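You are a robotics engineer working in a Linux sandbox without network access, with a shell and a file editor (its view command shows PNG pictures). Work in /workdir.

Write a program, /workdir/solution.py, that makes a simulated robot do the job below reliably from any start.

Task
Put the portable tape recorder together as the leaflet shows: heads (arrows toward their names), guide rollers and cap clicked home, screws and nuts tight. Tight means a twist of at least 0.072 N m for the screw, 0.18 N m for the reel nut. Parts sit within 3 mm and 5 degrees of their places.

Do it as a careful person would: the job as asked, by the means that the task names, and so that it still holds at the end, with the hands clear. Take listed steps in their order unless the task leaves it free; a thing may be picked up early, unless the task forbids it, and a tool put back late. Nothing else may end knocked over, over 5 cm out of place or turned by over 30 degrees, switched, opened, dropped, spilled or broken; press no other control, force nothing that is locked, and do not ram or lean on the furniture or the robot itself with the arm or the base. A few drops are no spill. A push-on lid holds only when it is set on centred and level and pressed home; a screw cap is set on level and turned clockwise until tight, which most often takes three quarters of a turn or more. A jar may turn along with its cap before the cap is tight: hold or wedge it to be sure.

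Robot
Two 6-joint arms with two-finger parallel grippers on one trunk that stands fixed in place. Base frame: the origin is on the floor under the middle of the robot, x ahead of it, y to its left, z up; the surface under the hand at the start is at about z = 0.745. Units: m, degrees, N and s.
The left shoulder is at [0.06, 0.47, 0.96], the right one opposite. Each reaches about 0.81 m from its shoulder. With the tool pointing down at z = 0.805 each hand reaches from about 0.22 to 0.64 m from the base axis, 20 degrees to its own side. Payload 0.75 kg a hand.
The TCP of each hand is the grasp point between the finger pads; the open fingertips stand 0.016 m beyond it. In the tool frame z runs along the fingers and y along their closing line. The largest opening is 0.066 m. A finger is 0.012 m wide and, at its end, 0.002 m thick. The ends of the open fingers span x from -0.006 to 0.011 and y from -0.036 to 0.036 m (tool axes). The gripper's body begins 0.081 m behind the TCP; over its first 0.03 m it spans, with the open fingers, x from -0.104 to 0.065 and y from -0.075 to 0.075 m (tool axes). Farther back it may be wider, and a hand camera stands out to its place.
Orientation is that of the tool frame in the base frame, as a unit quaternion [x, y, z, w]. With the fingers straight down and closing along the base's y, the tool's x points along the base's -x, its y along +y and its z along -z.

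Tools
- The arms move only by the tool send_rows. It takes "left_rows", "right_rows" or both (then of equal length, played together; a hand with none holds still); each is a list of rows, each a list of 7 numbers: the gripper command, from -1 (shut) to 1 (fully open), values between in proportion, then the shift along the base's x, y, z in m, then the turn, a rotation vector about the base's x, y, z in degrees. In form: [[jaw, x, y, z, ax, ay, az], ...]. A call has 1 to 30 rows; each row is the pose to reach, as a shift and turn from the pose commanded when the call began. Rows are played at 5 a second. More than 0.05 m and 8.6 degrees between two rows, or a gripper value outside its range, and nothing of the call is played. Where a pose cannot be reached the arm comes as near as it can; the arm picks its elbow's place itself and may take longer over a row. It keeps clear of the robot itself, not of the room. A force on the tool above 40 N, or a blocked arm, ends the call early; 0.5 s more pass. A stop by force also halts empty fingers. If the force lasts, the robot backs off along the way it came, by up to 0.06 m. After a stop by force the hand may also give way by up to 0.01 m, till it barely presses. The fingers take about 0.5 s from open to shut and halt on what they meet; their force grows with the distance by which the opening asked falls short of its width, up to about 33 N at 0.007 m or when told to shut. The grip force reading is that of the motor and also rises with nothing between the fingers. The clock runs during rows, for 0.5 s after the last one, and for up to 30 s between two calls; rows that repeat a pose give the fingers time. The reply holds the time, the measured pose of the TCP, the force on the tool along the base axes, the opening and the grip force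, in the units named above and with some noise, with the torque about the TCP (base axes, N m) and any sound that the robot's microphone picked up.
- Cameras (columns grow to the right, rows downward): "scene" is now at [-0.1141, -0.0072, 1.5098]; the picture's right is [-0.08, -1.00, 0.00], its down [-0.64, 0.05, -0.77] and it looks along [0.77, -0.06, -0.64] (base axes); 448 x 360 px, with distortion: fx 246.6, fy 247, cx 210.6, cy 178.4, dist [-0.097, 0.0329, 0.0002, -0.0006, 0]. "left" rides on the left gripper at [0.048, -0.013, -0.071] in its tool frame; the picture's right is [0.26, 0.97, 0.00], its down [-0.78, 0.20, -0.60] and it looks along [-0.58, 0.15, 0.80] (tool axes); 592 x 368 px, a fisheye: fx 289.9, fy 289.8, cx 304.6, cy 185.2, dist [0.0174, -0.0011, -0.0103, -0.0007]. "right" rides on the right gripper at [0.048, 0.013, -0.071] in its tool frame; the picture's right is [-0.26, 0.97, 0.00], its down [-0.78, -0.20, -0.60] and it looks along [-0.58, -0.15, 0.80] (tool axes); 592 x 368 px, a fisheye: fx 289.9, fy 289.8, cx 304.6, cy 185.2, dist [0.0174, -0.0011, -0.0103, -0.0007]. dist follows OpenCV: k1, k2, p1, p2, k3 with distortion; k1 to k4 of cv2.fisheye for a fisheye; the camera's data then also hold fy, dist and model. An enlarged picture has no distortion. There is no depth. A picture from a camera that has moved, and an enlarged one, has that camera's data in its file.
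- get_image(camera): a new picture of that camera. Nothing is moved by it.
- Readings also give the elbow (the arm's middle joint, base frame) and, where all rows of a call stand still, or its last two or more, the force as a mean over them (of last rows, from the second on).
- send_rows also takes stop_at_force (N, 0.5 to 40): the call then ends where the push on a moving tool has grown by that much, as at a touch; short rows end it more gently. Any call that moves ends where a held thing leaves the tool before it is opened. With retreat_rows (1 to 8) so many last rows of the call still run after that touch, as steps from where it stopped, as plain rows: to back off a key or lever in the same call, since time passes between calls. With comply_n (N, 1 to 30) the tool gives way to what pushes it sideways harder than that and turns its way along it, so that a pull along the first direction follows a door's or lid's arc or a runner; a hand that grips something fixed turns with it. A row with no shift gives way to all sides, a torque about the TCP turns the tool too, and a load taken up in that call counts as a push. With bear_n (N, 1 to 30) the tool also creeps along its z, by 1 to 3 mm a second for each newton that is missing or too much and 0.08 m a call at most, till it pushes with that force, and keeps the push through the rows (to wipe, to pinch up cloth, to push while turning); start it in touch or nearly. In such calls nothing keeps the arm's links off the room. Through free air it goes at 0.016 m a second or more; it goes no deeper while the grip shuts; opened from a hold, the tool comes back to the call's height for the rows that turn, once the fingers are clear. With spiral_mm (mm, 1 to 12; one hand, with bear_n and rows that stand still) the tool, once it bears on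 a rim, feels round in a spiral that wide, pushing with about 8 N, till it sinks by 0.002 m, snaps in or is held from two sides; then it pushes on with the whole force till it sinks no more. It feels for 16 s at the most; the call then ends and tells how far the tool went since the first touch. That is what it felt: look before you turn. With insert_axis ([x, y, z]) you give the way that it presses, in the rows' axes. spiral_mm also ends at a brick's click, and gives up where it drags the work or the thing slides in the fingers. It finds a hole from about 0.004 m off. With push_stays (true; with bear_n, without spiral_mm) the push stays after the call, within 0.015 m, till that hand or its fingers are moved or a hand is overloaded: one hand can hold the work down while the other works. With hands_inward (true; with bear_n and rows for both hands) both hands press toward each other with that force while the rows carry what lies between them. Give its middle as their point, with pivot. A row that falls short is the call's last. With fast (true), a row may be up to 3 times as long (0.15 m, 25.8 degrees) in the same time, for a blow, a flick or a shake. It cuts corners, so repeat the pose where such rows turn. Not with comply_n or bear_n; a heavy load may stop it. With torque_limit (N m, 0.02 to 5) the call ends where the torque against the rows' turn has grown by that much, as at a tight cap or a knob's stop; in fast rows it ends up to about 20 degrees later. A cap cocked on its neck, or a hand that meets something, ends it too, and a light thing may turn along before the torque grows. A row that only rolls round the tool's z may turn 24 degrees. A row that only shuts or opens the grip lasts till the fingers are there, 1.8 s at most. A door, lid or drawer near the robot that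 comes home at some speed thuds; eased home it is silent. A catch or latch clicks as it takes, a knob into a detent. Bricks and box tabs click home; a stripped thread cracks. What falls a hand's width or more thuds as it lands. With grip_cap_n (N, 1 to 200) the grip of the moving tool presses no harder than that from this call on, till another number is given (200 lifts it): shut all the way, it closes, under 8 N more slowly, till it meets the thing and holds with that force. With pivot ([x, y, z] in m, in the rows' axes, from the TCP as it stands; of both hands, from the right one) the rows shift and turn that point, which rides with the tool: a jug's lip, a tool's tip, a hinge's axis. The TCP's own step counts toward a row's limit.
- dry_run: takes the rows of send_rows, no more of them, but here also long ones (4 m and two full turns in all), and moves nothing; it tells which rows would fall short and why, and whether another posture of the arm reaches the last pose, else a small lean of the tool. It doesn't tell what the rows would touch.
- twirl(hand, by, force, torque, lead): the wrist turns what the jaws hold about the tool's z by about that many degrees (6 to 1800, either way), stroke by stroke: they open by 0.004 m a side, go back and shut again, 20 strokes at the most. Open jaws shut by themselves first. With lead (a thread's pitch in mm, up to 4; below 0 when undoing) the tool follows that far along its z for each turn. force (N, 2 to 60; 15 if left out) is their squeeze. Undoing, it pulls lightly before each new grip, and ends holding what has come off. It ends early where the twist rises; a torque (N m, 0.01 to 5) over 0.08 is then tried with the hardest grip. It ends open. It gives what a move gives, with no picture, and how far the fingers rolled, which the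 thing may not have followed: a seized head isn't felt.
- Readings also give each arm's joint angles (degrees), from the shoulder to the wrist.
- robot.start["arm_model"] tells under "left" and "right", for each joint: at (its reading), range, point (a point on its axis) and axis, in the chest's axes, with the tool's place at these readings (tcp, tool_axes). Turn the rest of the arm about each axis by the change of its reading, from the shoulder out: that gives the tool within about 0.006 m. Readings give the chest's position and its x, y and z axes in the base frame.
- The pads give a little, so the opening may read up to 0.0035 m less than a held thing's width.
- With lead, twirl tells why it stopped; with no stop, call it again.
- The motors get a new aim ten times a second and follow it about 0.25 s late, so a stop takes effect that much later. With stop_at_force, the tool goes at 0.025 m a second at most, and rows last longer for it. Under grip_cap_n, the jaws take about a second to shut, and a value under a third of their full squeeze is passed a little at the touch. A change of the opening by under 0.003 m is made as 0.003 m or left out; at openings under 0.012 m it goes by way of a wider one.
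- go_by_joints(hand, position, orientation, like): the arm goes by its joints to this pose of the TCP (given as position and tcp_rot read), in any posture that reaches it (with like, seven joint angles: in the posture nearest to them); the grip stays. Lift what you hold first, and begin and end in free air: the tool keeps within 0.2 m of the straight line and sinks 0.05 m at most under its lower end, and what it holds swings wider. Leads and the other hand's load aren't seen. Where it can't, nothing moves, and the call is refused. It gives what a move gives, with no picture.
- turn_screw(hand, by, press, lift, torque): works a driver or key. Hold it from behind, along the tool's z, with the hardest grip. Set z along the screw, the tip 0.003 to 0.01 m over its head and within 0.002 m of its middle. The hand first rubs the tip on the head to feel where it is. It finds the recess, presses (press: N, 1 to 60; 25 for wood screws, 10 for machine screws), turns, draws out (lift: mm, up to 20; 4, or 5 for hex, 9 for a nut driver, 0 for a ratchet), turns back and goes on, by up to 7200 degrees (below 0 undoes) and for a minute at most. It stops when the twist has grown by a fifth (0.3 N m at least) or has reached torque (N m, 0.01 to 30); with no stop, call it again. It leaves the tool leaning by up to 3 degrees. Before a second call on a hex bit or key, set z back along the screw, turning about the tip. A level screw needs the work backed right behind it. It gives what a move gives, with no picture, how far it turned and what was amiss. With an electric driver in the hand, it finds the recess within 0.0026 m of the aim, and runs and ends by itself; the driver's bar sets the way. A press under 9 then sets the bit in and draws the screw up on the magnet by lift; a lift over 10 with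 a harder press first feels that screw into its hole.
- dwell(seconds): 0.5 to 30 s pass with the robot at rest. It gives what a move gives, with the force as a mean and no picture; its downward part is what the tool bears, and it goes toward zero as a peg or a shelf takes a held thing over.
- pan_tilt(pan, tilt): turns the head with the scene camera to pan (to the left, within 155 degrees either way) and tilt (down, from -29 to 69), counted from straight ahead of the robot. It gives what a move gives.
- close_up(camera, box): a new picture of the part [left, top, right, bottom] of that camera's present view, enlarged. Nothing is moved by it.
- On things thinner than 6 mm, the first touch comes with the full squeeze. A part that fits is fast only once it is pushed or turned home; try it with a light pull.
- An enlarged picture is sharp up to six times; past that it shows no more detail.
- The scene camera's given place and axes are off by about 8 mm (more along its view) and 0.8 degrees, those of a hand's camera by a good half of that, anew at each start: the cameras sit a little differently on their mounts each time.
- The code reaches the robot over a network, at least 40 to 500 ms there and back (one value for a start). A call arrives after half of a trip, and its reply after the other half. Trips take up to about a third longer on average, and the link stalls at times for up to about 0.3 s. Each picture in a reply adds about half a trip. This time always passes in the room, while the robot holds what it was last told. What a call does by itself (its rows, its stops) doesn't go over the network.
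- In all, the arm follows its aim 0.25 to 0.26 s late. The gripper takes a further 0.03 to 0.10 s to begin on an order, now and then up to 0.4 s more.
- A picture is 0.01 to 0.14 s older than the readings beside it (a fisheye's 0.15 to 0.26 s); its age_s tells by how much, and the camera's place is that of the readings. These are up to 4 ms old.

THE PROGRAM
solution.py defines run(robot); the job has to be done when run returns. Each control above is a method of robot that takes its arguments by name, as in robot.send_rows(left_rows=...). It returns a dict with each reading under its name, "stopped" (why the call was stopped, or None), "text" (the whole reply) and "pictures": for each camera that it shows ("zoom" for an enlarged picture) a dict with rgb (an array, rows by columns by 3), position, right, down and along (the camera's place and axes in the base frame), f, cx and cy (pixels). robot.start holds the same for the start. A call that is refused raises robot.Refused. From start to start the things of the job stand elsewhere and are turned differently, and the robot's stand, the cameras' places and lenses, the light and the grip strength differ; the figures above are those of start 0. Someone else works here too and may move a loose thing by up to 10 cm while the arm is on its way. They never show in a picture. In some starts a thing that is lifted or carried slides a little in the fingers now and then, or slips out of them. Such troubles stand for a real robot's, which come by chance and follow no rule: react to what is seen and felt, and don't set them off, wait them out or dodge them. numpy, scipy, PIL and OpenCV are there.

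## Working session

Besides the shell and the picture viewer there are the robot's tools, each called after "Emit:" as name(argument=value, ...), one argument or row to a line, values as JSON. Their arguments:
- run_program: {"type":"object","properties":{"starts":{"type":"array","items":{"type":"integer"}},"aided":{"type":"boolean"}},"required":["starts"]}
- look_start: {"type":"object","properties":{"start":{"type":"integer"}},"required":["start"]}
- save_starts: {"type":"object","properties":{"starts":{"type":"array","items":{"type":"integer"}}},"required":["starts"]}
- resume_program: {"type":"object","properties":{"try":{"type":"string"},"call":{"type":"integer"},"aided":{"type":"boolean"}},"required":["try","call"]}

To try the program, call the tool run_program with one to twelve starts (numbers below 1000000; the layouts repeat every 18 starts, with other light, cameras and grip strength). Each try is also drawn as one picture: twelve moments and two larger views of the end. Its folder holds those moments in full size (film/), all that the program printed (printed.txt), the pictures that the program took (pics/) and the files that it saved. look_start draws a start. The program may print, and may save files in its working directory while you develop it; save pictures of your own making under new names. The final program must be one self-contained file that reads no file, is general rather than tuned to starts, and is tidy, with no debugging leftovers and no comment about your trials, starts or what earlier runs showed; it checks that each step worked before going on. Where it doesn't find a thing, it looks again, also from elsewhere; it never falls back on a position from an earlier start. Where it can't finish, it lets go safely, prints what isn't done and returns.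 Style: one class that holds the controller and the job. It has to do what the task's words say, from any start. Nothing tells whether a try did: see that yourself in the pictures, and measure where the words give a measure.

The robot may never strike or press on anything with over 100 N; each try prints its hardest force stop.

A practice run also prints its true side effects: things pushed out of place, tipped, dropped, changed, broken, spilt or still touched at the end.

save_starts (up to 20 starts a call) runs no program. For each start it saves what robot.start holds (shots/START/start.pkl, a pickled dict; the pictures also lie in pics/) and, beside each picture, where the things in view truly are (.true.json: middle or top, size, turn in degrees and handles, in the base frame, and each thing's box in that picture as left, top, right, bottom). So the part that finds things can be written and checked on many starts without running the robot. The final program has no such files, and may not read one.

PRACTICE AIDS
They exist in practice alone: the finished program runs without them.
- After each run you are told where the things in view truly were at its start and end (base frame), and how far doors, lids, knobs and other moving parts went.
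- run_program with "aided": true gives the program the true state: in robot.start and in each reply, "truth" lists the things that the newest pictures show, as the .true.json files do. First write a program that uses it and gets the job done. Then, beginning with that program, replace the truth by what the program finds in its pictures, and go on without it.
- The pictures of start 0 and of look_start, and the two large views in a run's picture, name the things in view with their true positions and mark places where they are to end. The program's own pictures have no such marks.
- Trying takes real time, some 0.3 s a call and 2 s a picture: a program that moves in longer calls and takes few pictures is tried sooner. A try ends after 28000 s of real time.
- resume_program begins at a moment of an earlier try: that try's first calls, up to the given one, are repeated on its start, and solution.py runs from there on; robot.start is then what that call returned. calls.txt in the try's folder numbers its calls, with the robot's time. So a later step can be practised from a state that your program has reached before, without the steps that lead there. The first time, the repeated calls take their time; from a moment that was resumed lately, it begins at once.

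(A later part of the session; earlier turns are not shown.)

```bash
cd /workdir/dev; cat dbg.py; cat t_handreg.py; cat harness.py; cat pics.py; cat bundle.py
```

```text
import sys,pickle,time,glob,json; sys.path.insert(0,'/workdir/dev')
from main import *
import main
np.set_printoptions(precision=2,suppress=True,linewidth=200)
def sheet(ims,cols,name='/workdir/dev/m.png',size=None):
    if size: ims=[cv2.resize(i,size,interpolation=cv2.INTER_AREA) for i in ims]
    h=max(i.shape[0] for i in ims);w=max(i.shape[1] for i in ims);M=np.zeros((h*((len(ims)+cols-1)//cols),w*cols,3),np.uint8)
    for k,i in enumerate(ims): M[h*(k//cols):,w*(k%cols):][:i.shape[0],:i.shape[1]]=i
    cv2.imwrite(name,M[...,::-1])
def draw(view,shape,pose,im=None,col=(255,0,0),r=12):
    im=(np.sqrt(view.rgb/255)*255).astype(np.uint8) if im is None else im
    p,_=outline(view,shape,pose,4,2000)
    for u in pixels(view,carry(pose,p)): cv2.circle(im,tuple(np.round(u*16).astype(int).tolist()),r,col,-1,cv2.LINE_AA,4)
    return im
def truth_of(s):
    th={}
    for f in glob.glob(f'/workdir/shots/{s%18}/pics/*.true.json'):
        d=json.load(open(f));d=d if isinstance(d,list) else d.get('things',d)
        for t in d: th[(t['name'],tuple(t['centre']))]=t
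    return list(th.values())
def view_of(path):
    d=pickle.load(open('/workdir/runs/'+path+'.pkl','rb'))
    if 'jpg' in d: d['rgb']=np.ascontiguousarray(cv2.imdecode(d['jpg'],1)[...,::-1])
    v=make_view(d,d['pose'],'right' if 'tool' in d else None);v.screens=placed(fingers_shape(d['gap'],75,1),d['tool']) if 'tool' in d else [];v.d=d;return v
def mmdeg(s): return (np.array(s)*[1e3,1e3,1e3,57.3,57.3,57.3]).round(1)
# old vs new paints on hand views with loose things in them
from dbg import *
import re
sys.path.insert(0,'/tmp');import main_before as old
k,n=map(int,sys.argv[1:3]);t0=time.time()
for d in sorted(glob.glob('/workdir/runs/035*'))[k::n]:
    L=open(d+'/log.txt').read().split('\n');last=None;cnt=dif=0
    for l in L:
        if '-> v' in l: last=re.search(r'-> v(\d+)',l).group(1)
        if '  rest ' in l:
            name=' '.join(l.split()[2:]).split(' True')[0].split(' False')[0];v=view_of(f'{d[14:]}/v{last}');w=view_of(f'{d[14:]}/v{last}')
            m=mat_tint(v);m=v.d['mats']['right'] if m is None else m
            add_paints(v,m);old.add_paints(w,m);cnt+=1
            ch=max(abs(v.paints[p].astype(int)-w.paints[p]).mean() for p in w.paints)
            if ch<.05: continue
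            dif+=1;at=np.array([float(x) for x in re.search(r'at \[([^\]]*)\]',l).group(1).split()])/1e3
            th=min([t for t in v.d['things'] if t[0]==name and not t[2]],key=lambda t:np.linalg.norm(t[1][:3,3]-at));part=KINDS[name];out=[]
            if part.radius>.05: continue
            for mod,x in((old,w),(main,v)):
                mod.blank(x,silhouette(x,x.screens));f=mod.find(x,part,part.rests+part.perches,np.r_[carry(th[1],part.middle)[:2],TABLE],0.02,((2,2,1.5),(.5,.5,6)),0,th[1])
                out.append('%.2f %.2f %.0f'%(f.colour,f.score,np.linalg.norm(carry(f.pose,part.middle)-at)*1e3))
            print(d[14:],last,name,round(ch,1),*out,sep=' | ',flush=True)
    print(d[14:],cnt,dif,flush=True)
    if time.time()-t0>450: break
"""dev only: logging wrappers round the program"""
import os,traceback,builtins,resource
from dbg import *
START=int(os.getcwd().split('start')[-1]) if 'start' in os.getcwd() else -1
F=open('log.txt','w') if START>=0 else sys.stdout
CALLS=[];N=[0];A=[None];FITS=[];VIEW=[None];LIMIT=dict(time=9e9,mishaps=99);MIS=[];TRUTH=[[]]
class Enough(Exception): pass
def say(*a):
    t=A[0].reply.get('time_s',0) if A[0] else 0
    print('%6.0f'%t,*[round(float(x),2) if isinstance(x,(float,np.floating)) else x.round(1) if isinstance(x,np.ndarray) and abs(x).max()>1 else x for x in a],file=F,flush=True)
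def mmdeg(s): return (np.array(s)*[1e3,1e3,1e3,57.3,57.3,57.3]).round(1)
def save(im,tag):
    N[0]+=1;n=f'v{N[0]:03d}_{tag}.jpg'.replace(' ','_');cv2.imwrite(n,im[...,::-1],[1,85]);return n
def wrap(name,before=None,after=None,cls=None):
    cls=cls or main.Assembler;f=getattr(cls,name)
    def g(*a,**k):
        c=before(*a,**k) if before else None
        r=f(*a,**k)
        if after: after(c,r,*a,**k)
        return r
    setattr(cls,name,g)
def flush():
    v=VIEW[0]
    if v is not None: save(v.im,v.hand or 'head');VIEW[0]=None
def keep(v,s,**k):
    pickle.dump(dict(jpg=cv2.imencode('.jpg',v.rgb[...,::-1],[1,98,cv2.IMWRITE_JPEG_SAMPLING_FACTOR,cv2.IMWRITE_JPEG_SAMPLING_FACTOR_444])[1],f=v.f,cx=v.centre[0],cy=v.centre[1],pose=v.pose,mats=s.mats,truth=TRUTH[0],things=[(t.name,t.pose,t.seat and SEATS_ID[id(t.seat)]+1,t is s.held,t.done) for t in s.things],**k),open('v%03d.pkl'%(N[0]+1),'wb'))
SEATS_ID={id(x):i for i,x in enumerate(SEATS)}
def _look(c,v,s,*a,**k):
    flush();v.im=(np.sqrt(v.rgb/255)*255).astype(np.uint8);VIEW[0]=v;say('look',v.hand,'-> v%03d'%(N[0]+1));del FITS[:]
    keep(v,s,tool=s.tool(v.hand),gap=s.gap(v.hand),rec=s.recorder())
def _over(c,v,s):
    flush();v.im=(np.sqrt(v.rgb/255)*255).astype(np.uint8);say('overview',v.size,'-> v%03d'%(N[0]+1));keep(v,s,err=None if s.seen is None else s.recorder()@inv(s.seen));N[0]+=1;v.n=N[0]
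def _spot(c,r,s,v): say('  spot',FITS[-1][0].score,r[:3,3]*1e3,yaw_of(r));draw(v,RECORDER.shape,r,v.im)
def _list(c,r,s,v,first):
    for t in s.things:
        draw(v,t.kind.shape,s.pose_of(t),v.im,(0,255,0) if t.seat else (255,0,0));cv2.putText(v.im,t.name[:6],tuple(np.int32(pixels(v,s.pose_of(t)[:3,3])+(15,-15)).tolist()),0,.6,(255,255,0),2)
    cv2.imwrite('v%03d_head.jpg'%v.n,v.im[...,::-1]);cv2.imwrite('v%03d_floor.png'%v.n,np.uint8(np.dstack([(s.reliefs()[0]-TABLE).clip(0,.08)*3000,(s.floor>TABLE+MM)*128,s.bare*90]))[::-2,::-2])
    say('SURVEY',len(s.things),'rec',s.recorder()[:3,3]*1e3,yaw_of(s.recorder()),'err',np.degrees(s.errors[0:6]),np.degrees(s.errors[12:18]),mmdeg(s.errors[30:]),'cpu',time.process_time(),'MB',resource.getrusage(0).ru_maxrss//1000)
def _things(c,r,v,wanted,height,*a): say('  things',height,' '.join(f'{n[:2]+n[-3:]}:{f.merit:.2f}' for n,f in r))
_fit=main.fit
def fit_(view,shape,guess,cov,keep=4):
    t=time.process_time();r=_fit(view,shape,guess,cov,keep);FITS.append((r,mmdeg(apart(guess,r.pose)),time.process_time()-t));return r
main.fit=fit_
def _n(*a,**k): return len(FITS)
def _obs(c,r,s,view,shape,predict,least):
    f,d,t=max(FITS[c:],key=lambda f:f[0].score);say('  rec' if len(shape)>5 else '  fingers',r,' '.join('%.2f'%f[0].score for f in FITS[c:]),f.points,d)
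    draw(view,shape,view.pose@predict(s.errors),VIEW[0].im,(255,0,0) if r else (255,0,255),9)
_sr=main.Assembler.sight_resting
def sight_resting(s,view,thing):
    c,n=thing.pose.copy(),len(FITS)
    try: r=_sr(s,view,thing);return r
    except Mishap: r='NO';raise
    finally:
        fs=[f[0] for f in FITS[n:] if hasattr(f[0],'colour')];f=min(fs,key=lambda f:np.linalg.norm(f.pose[:3,3]-thing.pose[:3,3])) if r!='NO' else max(fs,key=lambda f:f.colour+.8*f.score)
        say('  rest',thing.name,r,f.colour,f.score,'moved',(carry(f.pose,thing.kind.middle)-carry(c,thing.kind.middle))*1e3,'at',carry(f.pose,thing.kind.middle)*1e3,'tilt',tilt_of(f.pose));draw(view,thing.kind.shape,f.pose,view.im,(0,255,0),9)
def _held0(s,view,*a): return s.held.pose.copy(),len(FITS)
def _held(c,r,s,view,*a):
    h=s.held;g=h.kind.holds[0][:3,3];c,n=c
    say('  held',' '.join('%.2f'%f[0].score for f in FITS[n:]),'grip at',carry(h.pose,g)*1e3,'slid',(carry(h.pose,g)-carry(c,g))*1e3,np.degrees(rotvec(h.pose[:3,:3]@c[:3,:3].T)).round(1),'gap',s.gap(view.hand));draw(view,h.kind.shape,s.tool(view.hand)@h.pose,view.im,(0,255,0),9)
def _send0(s,hand,*a,**k):
    if s.reply['time_s']>LIMIT['time']: raise Enough
    return s.arms[hand].aim.copy(),s.joints(hand)
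def _send(c,r,s,hand,aims,*a,**k):
    CALLS.append(dict(hand=hand,aim0=c[0],q0=c[1],aim=aims[-1] if len(aims) else c[0],n=len(aims),q=s.joints(hand),lead=s.arms[hand].rising.copy(),F=s.reply[hand+'_ft_force'],M=s.reply[hand+'_moment'],t=s.reply['time_s'],w=s.gap(hand),stopped=r,caller=[sys._getframe(i).f_code.co_name for i in range(2,7)]))
    if r: say('  !!',r[:130],CALLS[-1]['caller'])
def _settle0(s,*a,**k): return len(CALLS)
def _settle(c,r,s,hand,goal,within,*a,**k): say('  settle',len(CALLS)-c,'calls, miss',s.tip_miss(hand,goal).round(1),'of',within,'Fz',s.reply[hand+'_ft_force'][2])
def _take0(s,thing,leg): say('TAKE',thing.name,leg.hand,'lean',leg.lean,'cost',leg.cost,'rise',leg.rise,'last',leg.last,'end',leg.end[:3,3]*1e3,round(yaw_of(leg.end)),round(tilt_of(leg.end)),'tilts',round(180-tilt_of(leg.start@leg.hold@leaning(0,leg.lean))),round(180-tilt_of(leg.end@leg.hold@leaning(0,leg.lean))),'cpu',time.process_time())
def _grip0(s,hand,gap):
    if gap==0 and VIEW[0] is not None and len(FITS)==1 and not hasattr(FITS[0][0],'colour') and s.leg: say('  second',FITS[0][0].score,FITS[0][1]);draw(VIEW[0],THINGS[s.leg.name].shape,FITS[0][0].pose,VIEW[0].im,(0,255,0),9)
def _grip(c,r,s,hand,gap,**k): say('  grip',gap,'->',s.gap(hand),s.reply[hand+'_gripper_force'])
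CUR=[None]
def off(s,hand):
    P=inv(s.recorder())@s.tool(hand)@(s.held.pose if s.held else FINGERTIPS);return (P[:3,3]-CUR[0].pose[:3,3])*1e3,round(float(tilt_of(P)),1)
def _follow(c,r,s,hand,tools,gap=None,pushes=0,**k):
    who=sys._getframe(2).f_code.co_name
    if who in('slide','press','press_in','swing','set_home'): say('   ',who,len(tools),'push',round(float(np.max(pushes))),*off(s,hand),'F',np.round(s.reply[hand+'_ft_force']))
    if who=='tighten':
        t=s.tool(hand);tw=(s.reply[hand+'_moment']+np.cross(t[:3,3]-(s.recorder()@CUR[0].pose)[:3,3],s.reply[hand+'_ft_force']))[2];say('    wind %.3f %.3f'%(tw,np.dot(s.reply[hand+'_moment'],-t[:3,2])),'lag',np.degrees(s.arms[hand].aim-s.joints(hand)).round(2),'gap',s.gap(hand),'h',s.height_of(s.thing_on(CUR[0])),'F',np.round(s.reply[hand+'_ft_force']),'TQ %.3f'%k['torque_limit'] if r and 'torque' in r else '')
def _creep0(s,hand,goal,*a): return len(CALLS),s.tip_miss(hand,goal).round(1)
def _creep(c,r,s,hand,goal,*a):
    if sys._getframe(2).f_code.co_name!='settle': say('    creep',r,len(CALLS)-c[0],*c[1],'|',*off(s,hand),'F',np.round(s.reply[hand+'_ft_force']))
def _nudge(c,r,s,hand,goal,**k):
    if sys._getframe(2).f_code.co_name=='ease': say('    ease',*off(s,hand),'miss',s.tip_miss(hand,goal).round(1),'F',np.round(s.reply[hand+'_ft_force']))
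def _ease(c,r,s,hand,seat,goal): say('  EASE',r,s.height_above(hand,goal),'rest',seat.rest,'clear',seat.clear)
def _measure(c,r,s,view,t):
    f=min(FITS[c:],key=lambda f:np.linalg.norm(f[0].pose-s.pose_of(t)))[0] if r else max(FITS[c:],key=lambda f:f[0].score)[0];rec=[x for x in TRUTH[0] if 'tape' in x['name']]
    near=[x for x in TRUTH[0] if x['name']==t.name and np.linalg.norm(np.array(x['centre'])-(s.recorder()@t.seat.pose)[:3,3])<.05]
    say('  MEASURE',t.name,r,f.score,((t.pose-t.seat.pose)[:3,3]*1e3).round(1),'yaw',yaw_of(t.pose),'tilt',tilt_of(t.pose),'truth',[(round((x['centre'][2]-TABLE-DECK-t.seat.pose[2,3]-t.kind.middle[2])*1e3,1),float(wrapped(x['yaw']-rec[0]['yaw'])) if rec else None,x.get('tilt')) for x in near])
    draw(view,t.kind.shape,f.pose,view.im,(0,255,0) if r else (255,0,255),9)
def _adv0(s,seat): CUR[0]=seat;say('=====',seat.name,SEATS_ID[id(seat)],'finish' if s.thing_on(seat) else 'insert');dump(s)
def _stroke(c,r,s,t,pose,pen): say('STROKE',r.hand,r.by,'cost',r.cost,'tilt',180-tilt_of(pose@r.grasp))
def tell(*a):
    say('MISHAP' if sys.exc_info()[0] else 'PRINT',*a);builtins.print(*a)
    if sys.exc_info()[0]:
        say('   in',[f.name for f in traceback.extract_tb(sys.exc_info()[2]) if f.name!='g'] if sys.exc_info()[0] is Mishap else traceback.format_exc());MIS.append(a[0].split(':')[0])
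        if MIS.count(MIS[-1])>=LIMIT['mishaps']: raise Enough
def _side(c,r,view,pose): say('  SIDE',r,'was',round(yaw_of(pose)),'truth',[x['yaw'] for x in TRUTH[0] if x['name']=='head cover'])
def _play0(s,paths,**k): return {h:s.tool(h) for h in paths}
def _play(c,r,s,paths,**k):
    if len(paths)>1: say('TOW',r,*[x for h in paths for x in(h,((s.tool(h)-c[h])[:3,3]*1e3).round(1),'of',((paths[h][-1]-paths[h][0])[:3,3]*1e3).round(),np.round(s.reply[h+'_ft_force']),s.gap(h))])
def _berth(c,r,s): say('BERTH',*((None,) if r is None else (r[:3,3]*1e3,yaw_of(r))))
def install():
    wrap('nudge',None,_nudge);wrap('ease',None,_ease);wrap('play',_play0,_play);wrap('berth',None,_berth)
    wrap('closed_side',None,_side,main)
    main.Assembler.sight_resting=sight_resting;main.print=tell;wrap('find_things',None,_things,main)
    for n,b,a in (('look',None,_look),('overview',None,_over),('spot_recorder',None,_spot),('list_things',None,_list),('observe',_n,_obs),('sight_held',_held0,_held),('send',_send0,_send),('settle',_settle0,_settle),('take',_take0,None),('grip',_grip0,_grip),('follow',None,_follow),('creep',_creep0,_creep),('measure',_n,_measure),('advance',_adv0,None),('plan_stroke',None,_stroke)): wrap(n,b,a)
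class Counting:
    def __init__(s,robot): s.r=robot;s.n=0;s.start=robot.start;s.Refused=getattr(robot,'Refused',KeyError)
    def __getattr__(s,name):
        f=getattr(s.r,name)
        def g(**k):
            try: r=f(**k)
            except s.Refused as e: say('  REFUSED',name,str(e)[:200]);raise
            s.n+=1
            if r.get('truth') and r.get('pictures'): TRUTH[0]=r['truth']
            if name in('send_rows','go_by_joints'):
                extra=[l[:170] for l in r.get('text','').split('\n') if l and not l.startswith(('time_s','left_','right_','chest','head pan','left joints allow','right joints allow','stopped in','stops so far','truth'))]
                if extra: say('  ##',s.n,extra)
            return r
        return g
def dump(s):
    d={k:v for k,v in s.__dict__.items() if k not in('robot','floor','bare','reply','things','held','offered')};d['bare']=cv2.imencode('.png',np.uint8(s.bare))[1];d['floor']=cv2.imencode('.png',np.uint8(((s.floor-TABLE)*1e3).round().clip(0,255)))[1]
    d['things']=[dict(t.__dict__,kind=None,seat=t.seat and SEATS_ID[id(t.seat)]+1) for t in s.things]
    pickle.dump(d,open('state%04d.pkl'%s.robot.n,'wb'));say('state at call',s.robot.n)
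def restore(s,path):
    d=pickle.load(open(path,'rb'));s.__dict__.update(d);s.bare=cv2.imdecode(d['bare'],0)>0;s.floor=np.float32(cv2.imdecode(d['floor'],0)*MM+TABLE);s.held=s.offered=None
    if hasattr(s,'robot'): s.robot.n=int(path[-8:-4])
    s.things=[SimpleNamespace(**dict(t,kind=THINGS[t['name']],seat=t['seat'] and SEATS[t['seat']-1])) for t in d['things']]
def guarded(job):
    def run(robot):
        install();robot=Counting(robot);s=A[0]=main.Assembler(robot)
        try: job(s)
        except Enough: say('ENOUGH')
        except Exception: say('CRASH',traceback.format_exc())
        flush();pickle.dump(CALLS,open('calls.pkl','wb'));say('END',sum(t.done for t in s.things),'done; mishaps',len(MIS),'cpu',time.process_time(),'MB',resource.getrusage(0).ru_maxrss//1000)
    return run
def only(indices): main.LEAFLET=[x for x in ([s for s in step if SEATS_ID[id(s)] in indices] for step in LEAFLET) if x]
from dbg import *
R='/workdir/runs/'+sys.argv[1]+'/'
ims=[]
for n in sys.argv[2:]:
    f=glob.glob(R+'v%03d_*.jpg'%int(n))[0];im=cv2.imread(f)[...,::-1].copy();cv2.putText(im,n,(10,30),0,1,(255,255,0),2);ims.append(im)
sheet(ims,3,size=(592,592))
"""dev only: one file that holds the program and the logging harness"""
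import sys
out=['import sys,types']
for name in ('main','dbg','harness',sys.argv[1]):
    src=open(f'/workdir/dev/{name}.py').read().replace("; sys.path.insert(0,'/workdir/dev')",'')
    out.append(f"_m=sys.modules[{name!r}]=types.ModuleType({name!r});exec(compile({src!r},{name+'.py'!r},'exec'),_m.__dict__)")
out.append('run=_m.run')
open('/workdir/solution.py','w').write('\n'.join(out)+'\n')
```

```bash
cd /workdir/dev; python3 pics.py 037_start279 34 35 36 39 41 51; grep -v "##" ../runs/037_start277/log.txt | awk '/===== screw/{f=1} f' | head -150 | cut -c1-190
```

```text
   436 ===== screw 4 insert
   436 state at call 327
   436 TAKE screw right lean -55 cost 1.66 rise 0.0 last True end [457.9  31.1 832.4] 0 0 tilts 26 55 cpu 62.47
   443 look right -> v044
   443   rest screw True 0.84 0.64 moved [ 0.24  0.8  -0.26] at [ 417.8 -255.   748.5] tilt 81.03
   446   settle 2 calls, miss [-0.1 -0.2 -0.6] of 1.5 Fz 1.0
   447 look right -> v045
   449   settle 2 calls, miss [ 0.3 -0.1 -0.9] of 0.6 Fz 1.9
   457   settle 10 calls, miss [ 0.5  0.3 -0.6] of 0.6 Fz 0.6
   457   second 0.79 [-0.   0.3  0.3  1.1 -0.  -0.1]
   458   grip 0 -> 7.7 33.0
   470 look right -> v046
   470   held 0.88 grip at [ 2.3  0.3 14.1] slid [-0.24  0.31  0.96] [-0.4  0.1  0.1] gap 7.7
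   470   rec True 0.70 126 [ 0.1  0.4  1.2  0.4 -0.  -0.1]
   470   MEASURE head cover True 0.85 [ 0.5  0.3 -0.2] yaw -0.24 tilt 0.05 truth []
   476   settle 7 calls, miss [0.2 0.6 0.2] of 1 Fz -2.4
   477 look right -> v047
   477   held 0.86 grip at [ 2.2  0.3 14.2] slid [-0.02  0.04  0.07] [-0.  -0.1 -0. ] gap 7.7
   477   rec True 0.74 121 [-0.1  0.   0.1  0.1  0.  -0.1]
   477   MEASURE head cover True 0.86 [ 0.5  0.5 -0.3] yaw -0.15 tilt 0.11 truth []
   484   settle 8 calls, miss [0.1 0.1 0.1] of 0.5 Fz 0.8
   485     ease [ 0.3  0.7 20.5] 0.4 miss [ 0.1 -0.   1.2] F [-2. -5.  2.]
   486     ease [-0.6 -0.5 20.1] 0.5 miss [-1.1  0.9  0.9] F [-2. -5.  2.]
   486     ease [-0.2 -0.2 19.7] 0.6 miss [-0.7  0.6  0. ] F [ 0. -2.  2.]
   487     ease [ 1.1  0.  19.6] 0.6 miss [-0.5 -0.7  0.3] F [-2. -6.  1.]
   488     ease [ 0.7  0.3 17.8] 0.7 miss [-0.3 -0.3 -1.4] F [-1. -3.  2.]
   489     ease [-1.3  0.5 18. ] 0.8 miss [0.2 1.9 1.4] F [0. 0. 0.]
   490     ease [ 0.7  0.1 17.6] 0.6 miss [-0.4 -0.4 -0. ] F [-1. -0.  1.]
   491     ease [ 1.3  0.2 16.9] 0.7 miss [-0.3 -0.9  0.3] F [-2. -8.  1.]
   491     ease [ 1.6 -0.  15.2] 0.8 miss [-0.5 -1.2 -1.3] F [-3. -7.  1.]
   492     ease [-0.9  0.1 15.2] 0.7 miss [0.1 0.9 0.4] F [0. 1. 2.]
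   493     ease [-0.1 -0.4 14.7] 0.4 miss [-0.4  0.1 -0. ] F [-1. -2. -0.]
   494     ease [ 0.7 -0.5 14. ] 0.6 miss [-0.5 -0.7  0.4] F [-2. -6.  1.]
   494     ease [-0.9 -0.4 13.8] 0.4 miss [-0.4  0.9  0.2] F [-3. -6.  2.]
   495     ease [ 0.   0.  13.2] 0.7 miss [ 0.  -0.  -0.2] F [-3. -5.  3.]
   496     ease [-0.2 -0.  13.3] 0.6 miss [-0.1  0.2  1.4] F [-3. -4.  2.]
   497     ease [-0.3  0.  13.3] 0.7 miss [0.1 0.1 1.3] F [-4. -6.  3.]
   498     ease [-0.8  0.3 13.4] 0.8 miss [0.2 0.5 1.4] F [-2. -4.  4.]
   498     ease [-0.9  0.7 13.5] 0.8 miss [-0.2  0.9  0.5] F [-2. -3.  4.]
   499     ease [-0.8  0.7 13.3] 0.8 miss [-0.  -0.1  0.5] F [-4. -8.  5.]
   500     ease [-0.8  0.7 13.4] 0.9 miss [1.1 0.  0.1] F [-1. -5.  3.]
   501     ease [-0.5 -0.7 11. ] 0.3 miss [-0.3 -0.3 -2. ] F [-0. -1.  1.]
   502     ease [-0.1 -1.   7.1] 0.3 miss [-0.6 -0.7 -1.2] F [-2. -3.  1.]
   502     ease [ 0.4 -1.1  5.7] 0.4 miss [-0.6 -1.1 -1. ] F [-4. -9.  2.]
   502   EASE True 5.67 rest 5 clear 17.5
   504   grip 18 -> 17.8 0.1
   506 look right -> v048
   506   rec True 0.75 136 [-0.  -0.2  0.   0.  -0.  -0. ]
   506   MEASURE screw True 0.81 [-0.  -0.1  4.9] yaw -0.11 tilt 0.51 truth []
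   506 ===== screw 5 insert
   506 state at call 396
   506 TAKE screw left lean -60 cost 1.87 rise 0.0 last True end [458.  -96.8 832.2] -20 0 tilts 21 60 cpu 64.88
   516 look left -> v049
   516   rest screw True 0.86 0.69 moved [ 0.99 -0.25 -0.31] at [457.4 189.9 748.7] tilt 81.0
   519   settle 2 calls, miss [-0.3  0.1 -0.7] of 1.5 Fz 2.5
   520 look left -> v050
   522   settle 2 calls, miss [-0.3 -0.3  0.1] of 0.6 Fz 2.1
   529   settle 9 calls, miss [-0.1  0.1 -0.3] of 0.6 Fz 0.4
   529   second 0.68 [-0.1 -0.6 -0.2 -1.3  0.   0.2]
   530   grip 0 -> 8.0 33.2
   540 look left -> v051
   540   held 0.92 grip at [ 2.6  0.  13.3] slid [-0.2   0.01 -0.01] [0.3 0.2 0.5] gap 8.0
   540   rec True 0.77 137 [-0.5  0.3  2.7  0.6  0.7 -0.1]
   540   MEASURE head cover True 0.91 [-0.9 -0.2 -0.8] yaw 0.2 tilt 0.28 truth []
   542   settle 2 calls, miss [-0.6 -0.6 -0.2] of 1 Fz 0.9
   543 look left -> v052
   543   held 0.88 grip at [ 2.5 -0.  13.3] slid [-0.05 -0.01 -0.  ] [ 0.  -0.1  0. ] gap 8.0
   543   rec True 0.78 142 [ 0.1 -0.1 -0.4 -0.2  0.1 -0.1]
   543   MEASURE head cover True 0.89 [-1.3 -0.4 -0.3] yaw 0.21 tilt 0.31 truth []
   552   settle 11 calls, miss [-0.1  0.  -0.2] of 0.5 Fz 1.3
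   552     ease [-1.1 -0.4 19.6] 0.4 miss [-0.1  0.1  0.7] F [-2.  5.  2.]
   553     ease [-1.2 -0.3 18.2] 0.6 miss [ 0.1  0.1 -0.2] F [-2.  4.  2.]
   554     ease [-1.1 -0.3 18.2] 0.6 miss [ 0.1 -0.1  1.4] F [-3.  4.  2.]
   555     ease [-1.2 -0.1 17.3] 0.7 miss [0.2 0.1 0.4] F [-2.  4.  2.]
   556     ease [-0.1 -0.8 16.6] 0.6 miss [-0.7 -1.1  0.5] F [ 1. -1.  1.]
   556     ease [ 0.5 -0.3 17.2] 0.5 miss [-0.1 -1.5  1. ] F [-1.  2.  3.]
   557     ease [-1.7  0.3 15.9] 0.6 miss [ 0.5  0.7 -0.8] F [-1.  3.  1.]
   558     ease [-1.9 -1.  13.7] 0.5 miss [-0.7  1.  -1.9] F [-3.  6.  1.]
   559     ease [-0.3 -0.5 14. ] 0.5 miss [-0.5  0.3  0.8] F [-2.  5.  1.]
   560     ease [-0.2 -0.6 13.5] 0.5 miss [-0.6  0.2  0.3] F [-2.  5.  2.]
   561     ease [ 0.3 -0.3 11.1] 0.7 miss [-0.3 -0.3 -1.6] F [-2.  5.  1.]
   561     ease [-0.8 -0.   9.5] 0.9 miss [-0.   0.8  1. ] F [-2.  7.  2.]
   562     ease [ 0.1 -0.5  8. ] 0.7 miss [-0.5 -0.1  1.1] F [-3.  6.  2.]
   563     ease [ 0.1 -0.2  7.9] 0.5 miss [-0.2 -0.1  0.9] F [-4.  7.  3.]
   564     ease [ 0.2 -0.2  7.8] 0.5 miss [ 0.  -0.2  1.1] F [-3.  8.  2.]
   564     ease [ 0.1 -0.2  6.6] 0.4 miss [0.1 0.2 0.1] F [-3.  6.  3.]
   565     ease [ 0.1 -0.   6.4] 0.2 miss [ 0.1 -0.   1.1] F [-3.  6.  4.]
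   565   EASE True 6.4 rest 5 clear 17.5
   567   grip 18 -> 17.8 0.0
   569 look left -> v053
   569   rec True 0.84 166 [-0.  -0.2 -0.1  0.  -0.1  0. ]
   569   MEASURE screw True 0.75 [ 0.5  0.3 10.4] yaw 0.13 tilt 2.15 truth []
   569 MISHAP screw: the screw stands on the rim of its hole
   569    in ['run', 'advance', 'insert']
   570   grip 27.8 -> 28.0 0.1
   586 look left -> v054
   586   rec True 0.85 282 [ 0.5 -0.7 -0.9 -0.2 -0.1  0. ]
   586   MEASURE screw True 0.75 [0.6 0.5 7.9] yaw -0.45 tilt 6.36 truth []
   590 overview [1923  693] -> v055
   590   spot 0.74 [528.3 -52.7 810.3] -89.91
   590   things 0.74 block:1.47 emeel:1.47 emeel:1.46 reble:1.50 reble:1.48 scver:1.21 caeve:1.33 guler:1.34 guler:1.33 piler:1.38 renut:1.40 renut:1.31 rocap:1.41
   590 SURVEY 19 rec [517.8 -50.8 813.5] -89.98 err [-0.7  0.1 -0.1  1.5  0.1 -2.3] [ 0.7 -0.   0.4 -2.5  0.1  1.6] [-1.6 -6.4 -1.   0.   0.1 -0. ] cpu 73.83 MB 470
   590 ===== screw 4 finish
   590 state at call 477
   590 STROKE left -120 cost 1.94 tilt 30.04
   604 look left -> v056
   604   rec True 0.83 278 [ 0.1  0.5  1.1 -0.4 -0.6  0.2]
   604   MEASURE screw True 0.79 [-0.1 -0.1  4.1] yaw -0.05 tilt 0.67 truth []
   609   settle 6 calls, miss [-0.3  0.4  0.9] of 0.8 Fz 0.6
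   615   settle 7 calls, miss [ 0.2 -0.6 -0.3] of 0.7 Fz -0.7
   616   grip 0 -> 7.7 32.8
   623     wind 0.114 0.037 lag [ 0.2  0.  -1.1 -0.2  0.6  0.7] gap 7.7 h 3.83 F [-6.  4.  4.] 
   628     creep True 2 -3.8 -0.6 -0.9 | [-0.   4.4 22.2] 149.6 F [-3.  4.  1.]
   633     wind 0.118 0.044 lag [ 0.34 -0.47 -0.75  0.24  0.    0.31] gap 7.7 h 3.57 F [-8.  6.  3.] 
   639     creep False 3 0.2 0.9 2.1 | [ 0.2  4.3 22.1] 150.1 F [-2.  2.  0.]
   644     wind 0.093 0.021 lag [ 0.4 -0.2 -1.3 -0.3  0.3  0.5] gap 8.0 h 3.3 F [-8.  5.  2.] 
   648     creep True 1 -0.2 -0.1 3.6 | [-0.3  3.8 22.4] 150.0 F [-4.  7. -0.]
   653     wind 0.046 -0.019 lag [ 0.4 -0.1 -1.1 -0.3  0.1  0.5] gap 7.7 h 3.03 F [-8.  7.  3.] 
   657 look left -> v057
   657   rec True 0.80 282 [ 0.1 -0.2  0.3 -0.1 -0.2 -0.1]
   657   MEASURE screw True 0.66 [0.2 0.  2.9] yaw -0.18 tilt 0.65 truth []
   660     creep False 3 0.8 -1.9 2.0 | [-0.5  4.4 23.1] 149.8 F [ 1. -1.  1.]
   664     wind 0.133 0.098 lag [ 0.5 -0.2 -1.1 -0.2  0.6  0.7] gap 7.7 h 2.68 F [-6.  5.  1.] 
   669     creep True 2 -0.4 1.0 4.3 | [-0.5  4.2 20.4] 149.9 F [-3.  2.  3.]
   675     wind 0.111 0.015 lag [ 0.4 -0.3 -1.2  0.1  0.4  0.1] gap 7.7 h 2.41 F [-6.  3.  1.] 
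   679     creep True 1 -0.8 0.9 2.9 | [-1.3  3.4 20.7] 150.2 F [-6.  6.  1.]
   684     wind 0.082 0.011 lag [ 0.4  0.  -1.5 -0.1  0.4  0.1] gap 7.7 h 2.14 F [-8.  6.  4.] 
   690     creep False 3 0.6 -1.3 3.9 | [-0.3  4.9 20.7] 149.8 F [ 1. -1.  2.]
   695     wind 0.091 0.070 lag [ 0.5  0.1 -1.6  0.1  0.8  0.3] gap 8.0 h 1.88 F [-6.  3.  2.] 
   700 look left -> v058
   700   rec True 0.81 289 [ 0.   0.2  0.4 -0.  -0.1  0. ]
   700   MEASURE screw True 0.76 [ 0.3 -0.   3.1] yaw -0.07 tilt 4.9 truth []
   701     creep True 1 -0.4 1.1 0.4 | [-1.3  4.  21. ] 150.0 F [-5.  8.  0.]
   706     wind 0.052 -0.021 lag [ 0.33 -0.29 -1.   -0.14  0.14  0.45] gap 7.7 h 2.84 F [-8.  6.  3.] 
   710     creep True 1 -0.2 0.2 2.7 | [-0.1  4.3 22.2] 150.0 F [-4.  7.  0.]
   715     wind 0.109 0.038 lag [ 0.4  0.3 -2.1 -0.   1.   0.2] gap 7.3 h 2.57 F [-8.  4.  2.] 
   720     creep False 3 1.1 -1.1 2.9 | [-0.8  3.5 20.1] 150.3 F [-2.  3.  1.]
   725     wind 0.103 0.090 lag [ 0.4 -0.2 -1.3 -0.   0.7  0.4] gap 8.0 h 2.3 F [-6.  4.  0.] 
   729     creep True 1 -1.5 1.1 2.9 | [-1.1  3.1 20.5] 150.1 F [-4.  7.  1.]
   734     wind 0.128 0.078 lag [ 0.4 -0.3 -1.1 -0.1 -0.   0.5] gap 7.7 h 2.04 F [-8.  6.  3.] 
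   738 look left -> v059
   738   rec True 0.80 284 [ 0.  -0.3  0.  -0.1 -0.1  0. ]
   738   MEASURE screw True 0.7 [ 0.1 -0.   0.6] yaw 0.1 tilt 0.72 truth []
   740     creep False 3 0.5 -0.7 2.1 | [-1.3  3.5 20.3] 150.2 F [-3.  7.  1.]
   745     wind 0.122 0.043 lag [ 0.47 -0.43 -0.88 -0.54  0.08  0.56] gap 7.7 h 0.3 F [-7.  5.  2.] 
   751     creep False 3 -1.5 0.4 2.6 | [ 0.5  4.6 21.6] 149.7 F [ 0. -0.  1.]
   756     wind 0.111 0.018 lag [ 0.6 -0.3 -1.  -0.4  0.   0.7] gap 7.3 h 0.03 F [-8.  6.  2.] 
   760     creep True 1 0.1 0.7 2.8 | [-1.5  4.2 20.5] 150.1 F [-4.  7.  1.]
   766     wind 0.122 0.123 lag [ 0.4 -0.4 -1.2 -0.   0.   0.6] gap 7.7 h 0.0 F [-8.  6.  3.] 
   771     creep True 2 1.0 -0.3 3.7 | [-0.6  4.5 20.5] 150.2 F [-1.  3.  1.]
```

View /workdir/dev/m.png

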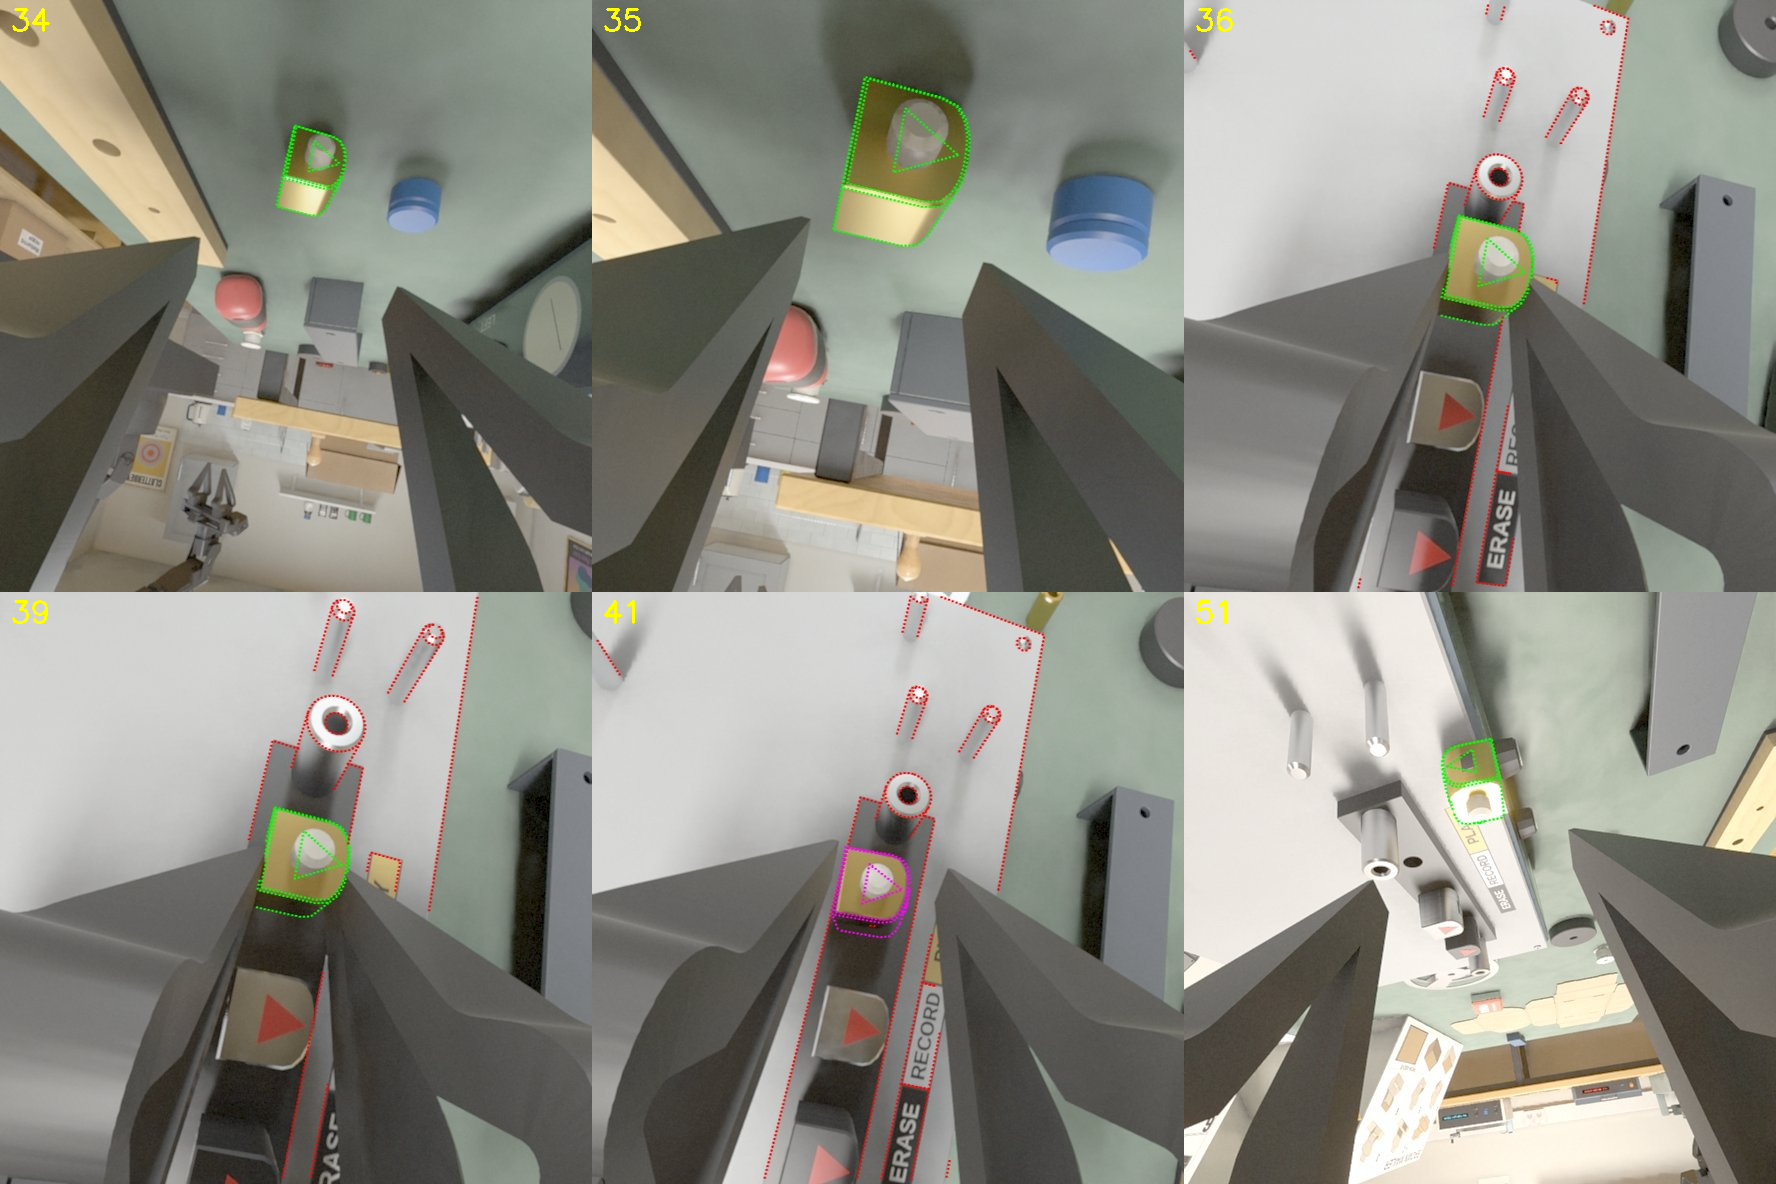

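```bash
cd /workdir/dev; grep -v "##" ../runs/037_start277/log.txt | awk '/===== screw/{f=1} f' | tail -n +151 | grep -vE "creep|settle" | head -70 | cut -c1-190; cp m.png m279.png;  python3 pics.py 037_start277 52 53 54 56 59 62; cp m.png m277.png
```

```text
   776     wind 0.136 0.083 lag [ 0.4  0.2 -2.1  0.   1.1 -0.1] gap 7.7 h 0.0 F [-6.  2.  0.] 
   781 look left -> v060
   781   rec True 0.81 289 [ 0.1 -0.   0.  -0.  -0.1 -0. ]
   781   MEASURE screw True 0.71 [ 0.1  0.  -0.5] yaw -0.14 tilt 0.2 truth []
   787     wind 0.123 0.047 lag [ 0.5  0.3 -1.8  0.1  1.   0.1] gap 7.3 h -0.5 F [-7.  4.  4.] 
   796     wind 0.159 0.077 lag [ 0.5 -0.3 -1.1  0.1  0.4  0.4] gap 7.3 h -0.5 F [-5.  4.  2.] 
   805   !! stopped in row 11 (left hand): the held thing left the tool; the commanded pose is now the measured one ['follow', 'g', 'tighten', 'advance', 'g']
   805     wind -0.035 -0.058 lag [ 0.2 -1.1 -0.8 -0.  -0.4  0. ] gap 0.0 h -0.5 F [-3.  3. -1.] 
   813   !! stopped in row 4 (left hand): the torque grew by the amount asked; the commanded pose is now the measured one ['follow', 'g', 'tighten', 'advance', 'g']
   813     wind -0.024 -0.002 lag [-0.  -1.2 -0.4  0.3 -0.6 -0.1] gap 7.3 h -0.5 F [-2.  4. -1.] TQ 0.075
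   816 look left -> v061
   816   rec True 0.82 300 [ 0.1  0.   0.2 -0.  -0.1 -0. ]
   816   MEASURE screw True 0.74 [ 0.  -0.  -1.1] yaw -0.04 tilt 0.24 truth []
   824     wind 0.221 0.141 lag [ 0.28 -0.39 -0.96  0.14 -0.    0.4 ] gap 7.3 h -1.1 F [-8.  5.  3.] 
   831   !! stopped in row 5 (left hand): the torque grew by the amount asked; the commanded pose is now the measured one ['follow', 'g', 'tighten', 'advance', 'g']
   831     wind -0.102 -0.039 lag [ 0.1 -1.3 -0.9  0.4 -0.3 -0.3] gap 7.3 h -1.1 F [-3.  5. -4.] TQ 0.075
   841     wind 0.224 0.129 lag [ 0.4  0.1 -1.4  0.2  0.6  0.2] gap 7.3 h -1.1 F [-8.  5.  3.] 
   853     wind 0.228 0.155 lag [ 0.42 -0.34 -0.78 -0.15 -0.1   0.67] gap 7.3 h -1.1 F [-7.  5.  2.] 
   854   grip 18 -> 18.5 0.0
   856 look left -> v062
   856   rec True 0.81 120 [ 0.9  0.6  0.1  0.2 -0.1 -0. ]
   856   MEASURE screw True 0.8 [ 0.   0.  -0.3] yaw -0.03 tilt 0.26 truth []
   856 ===== screw 5 finish
   856 state at call 601
   856 STROKE right -240 cost 1.02 tilt 0.06
   870 look right -> v063
   870   rec True 0.82 106 [ 0.3  0.  -0.   0.3  0.1 -0.1]
   870   MEASURE screw False 0.48 [0.6 0.5 7.9] yaw -0.45 tilt 6.36 truth []
   870 MISHAP screw: the screw does not show on its place
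   870    in ['run', 'advance', 'tighten', 'clasp', 'inspect']
   871   grip 27.8 -> 27.6 0.0
   877 look right -> v064
   877   rec True 0.85 239 [-0.3  0.5  0.1  0.1  0.2  0. ]
   877   MEASURE screw False 0.32 [0.6 0.5 7.9] yaw -0.45 tilt 6.36 truth []
   881 overview [1923  693] -> v065
   881   spot 0.79 [528.4 -52.7 810.3] -89.94
   881   things 0.74 block:1.47 emeel:1.47 emeel:1.46 reble:1.51 reble:1.47 scver:1.22 caeve:1.32 guler:1.34 guler:1.33 piler:1.37 renut:1.41 renut:1.31 rocap:1.43 screw:1.01
   881 SURVEY 19 rec [518.1 -51.6 813.3] -90.15 err [-0.7  0.2 -0.3  1.5  0.1 -2.1] [ 0.7 -0.   0.5 -2.5  0.1  1.7] [-0.8 -6.1 -1.2  0.   0.1 -0.2] cpu 86.54 MB 470
   881 ===== screw 5 insert
   881 state at call 625
   881 MISHAP screw: a place to look from is out of reach
   881    in ['run', 'advance', 'insert', 'fetch', 'visit', 'hover']
   881 overview [1923  693] -> v066
   881   spot 0.79 [528.4 -52.7 810.3] -89.95
   881   things 0.74 block:1.47 emeel:1.47 emeel:1.46 reble:1.51 reble:1.47 scver:1.22 caeve:1.36 guler:1.34 guler:1.33 piler:1.39 renut:1.40 renut:1.30 rocap:1.42 screw:1.03
   881 SURVEY 19 rec [518.1 -51.6 813.3] -90.15 err [-0.7  0.2 -0.3  1.5  0.1 -2.1] [ 0.7 -0.   0.5 -2.5  0.1  1.7] [-0.8 -6.1 -1.2  0.   0.1 -0.2] cpu 94.97 MB 470
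   881 ===== screw 5 insert
   881 state at call 636
   908 look left -> v067
   908   rest screw False 0.66 0.0 moved [ 8.1 22.2 -0.3] at [415.9  82.5 748.7] tilt 81.0
   908 MISHAP screw: the screw is not where it was
   908    in ['run', 'advance', 'insert', 'fetch', 'visit']
   909   grip 66 -> 65.5 0.1
   915 overview [1923  693] -> v068
   915   spot 0.79 [528.4 -52.7 810.3] -89.95
   915   things 0.74 block:1.47 emeel:1.46 emeel:1.46 reble:1.50 reble:1.48 scver:1.22 caeve:1.34 guler:1.34 guler:1.33 piler:1.37 renut:1.40 renut:1.30 rocap:1.41 screw:0.96
   915 SURVEY 19 rec [518.1 -51.6 813.3] -90.15 err [-0.7  0.2 -0.3  1.5  0.1 -2.1] [ 0.7 -0.   0.5 -2.5  0.1  1.7] [-0.8 -6.1 -1.2  0.   0.1 -0.2] cpu 104.81 MB 470
   915 ===== screw 5 insert
   915 state at call 654
   935 look right -> v069
   935   rec True 0.87 257 [-0.3  0.4  0.2  0.1  0.2 -0. ]
   935   things 0.74 screw:0.96
   935   things 0.81 screw:1.11 screw:0.91
   935   things 0.85 screw:1.14 screw:0.85
   935 TAKE screw right lean 90 cost 3.71 rise 0.0 last False end [346.  -10.  747.1] 90 81 tilts 9 9 cpu 110.16
   950 look right -> v070
   950   rest screw False 0.61 0.08 moved [10.9 -2.3 -0.2] at [481.4 -94.9 852. ] tilt 81.0
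   960 look right -> v071
   960   rest screw False 0.6 0.05 moved [-10.6 -16.1   0. ] at [ 460.  -108.7  852.2] tilt 81.0
   960 MISHAP screw: the screw is not where it was
```

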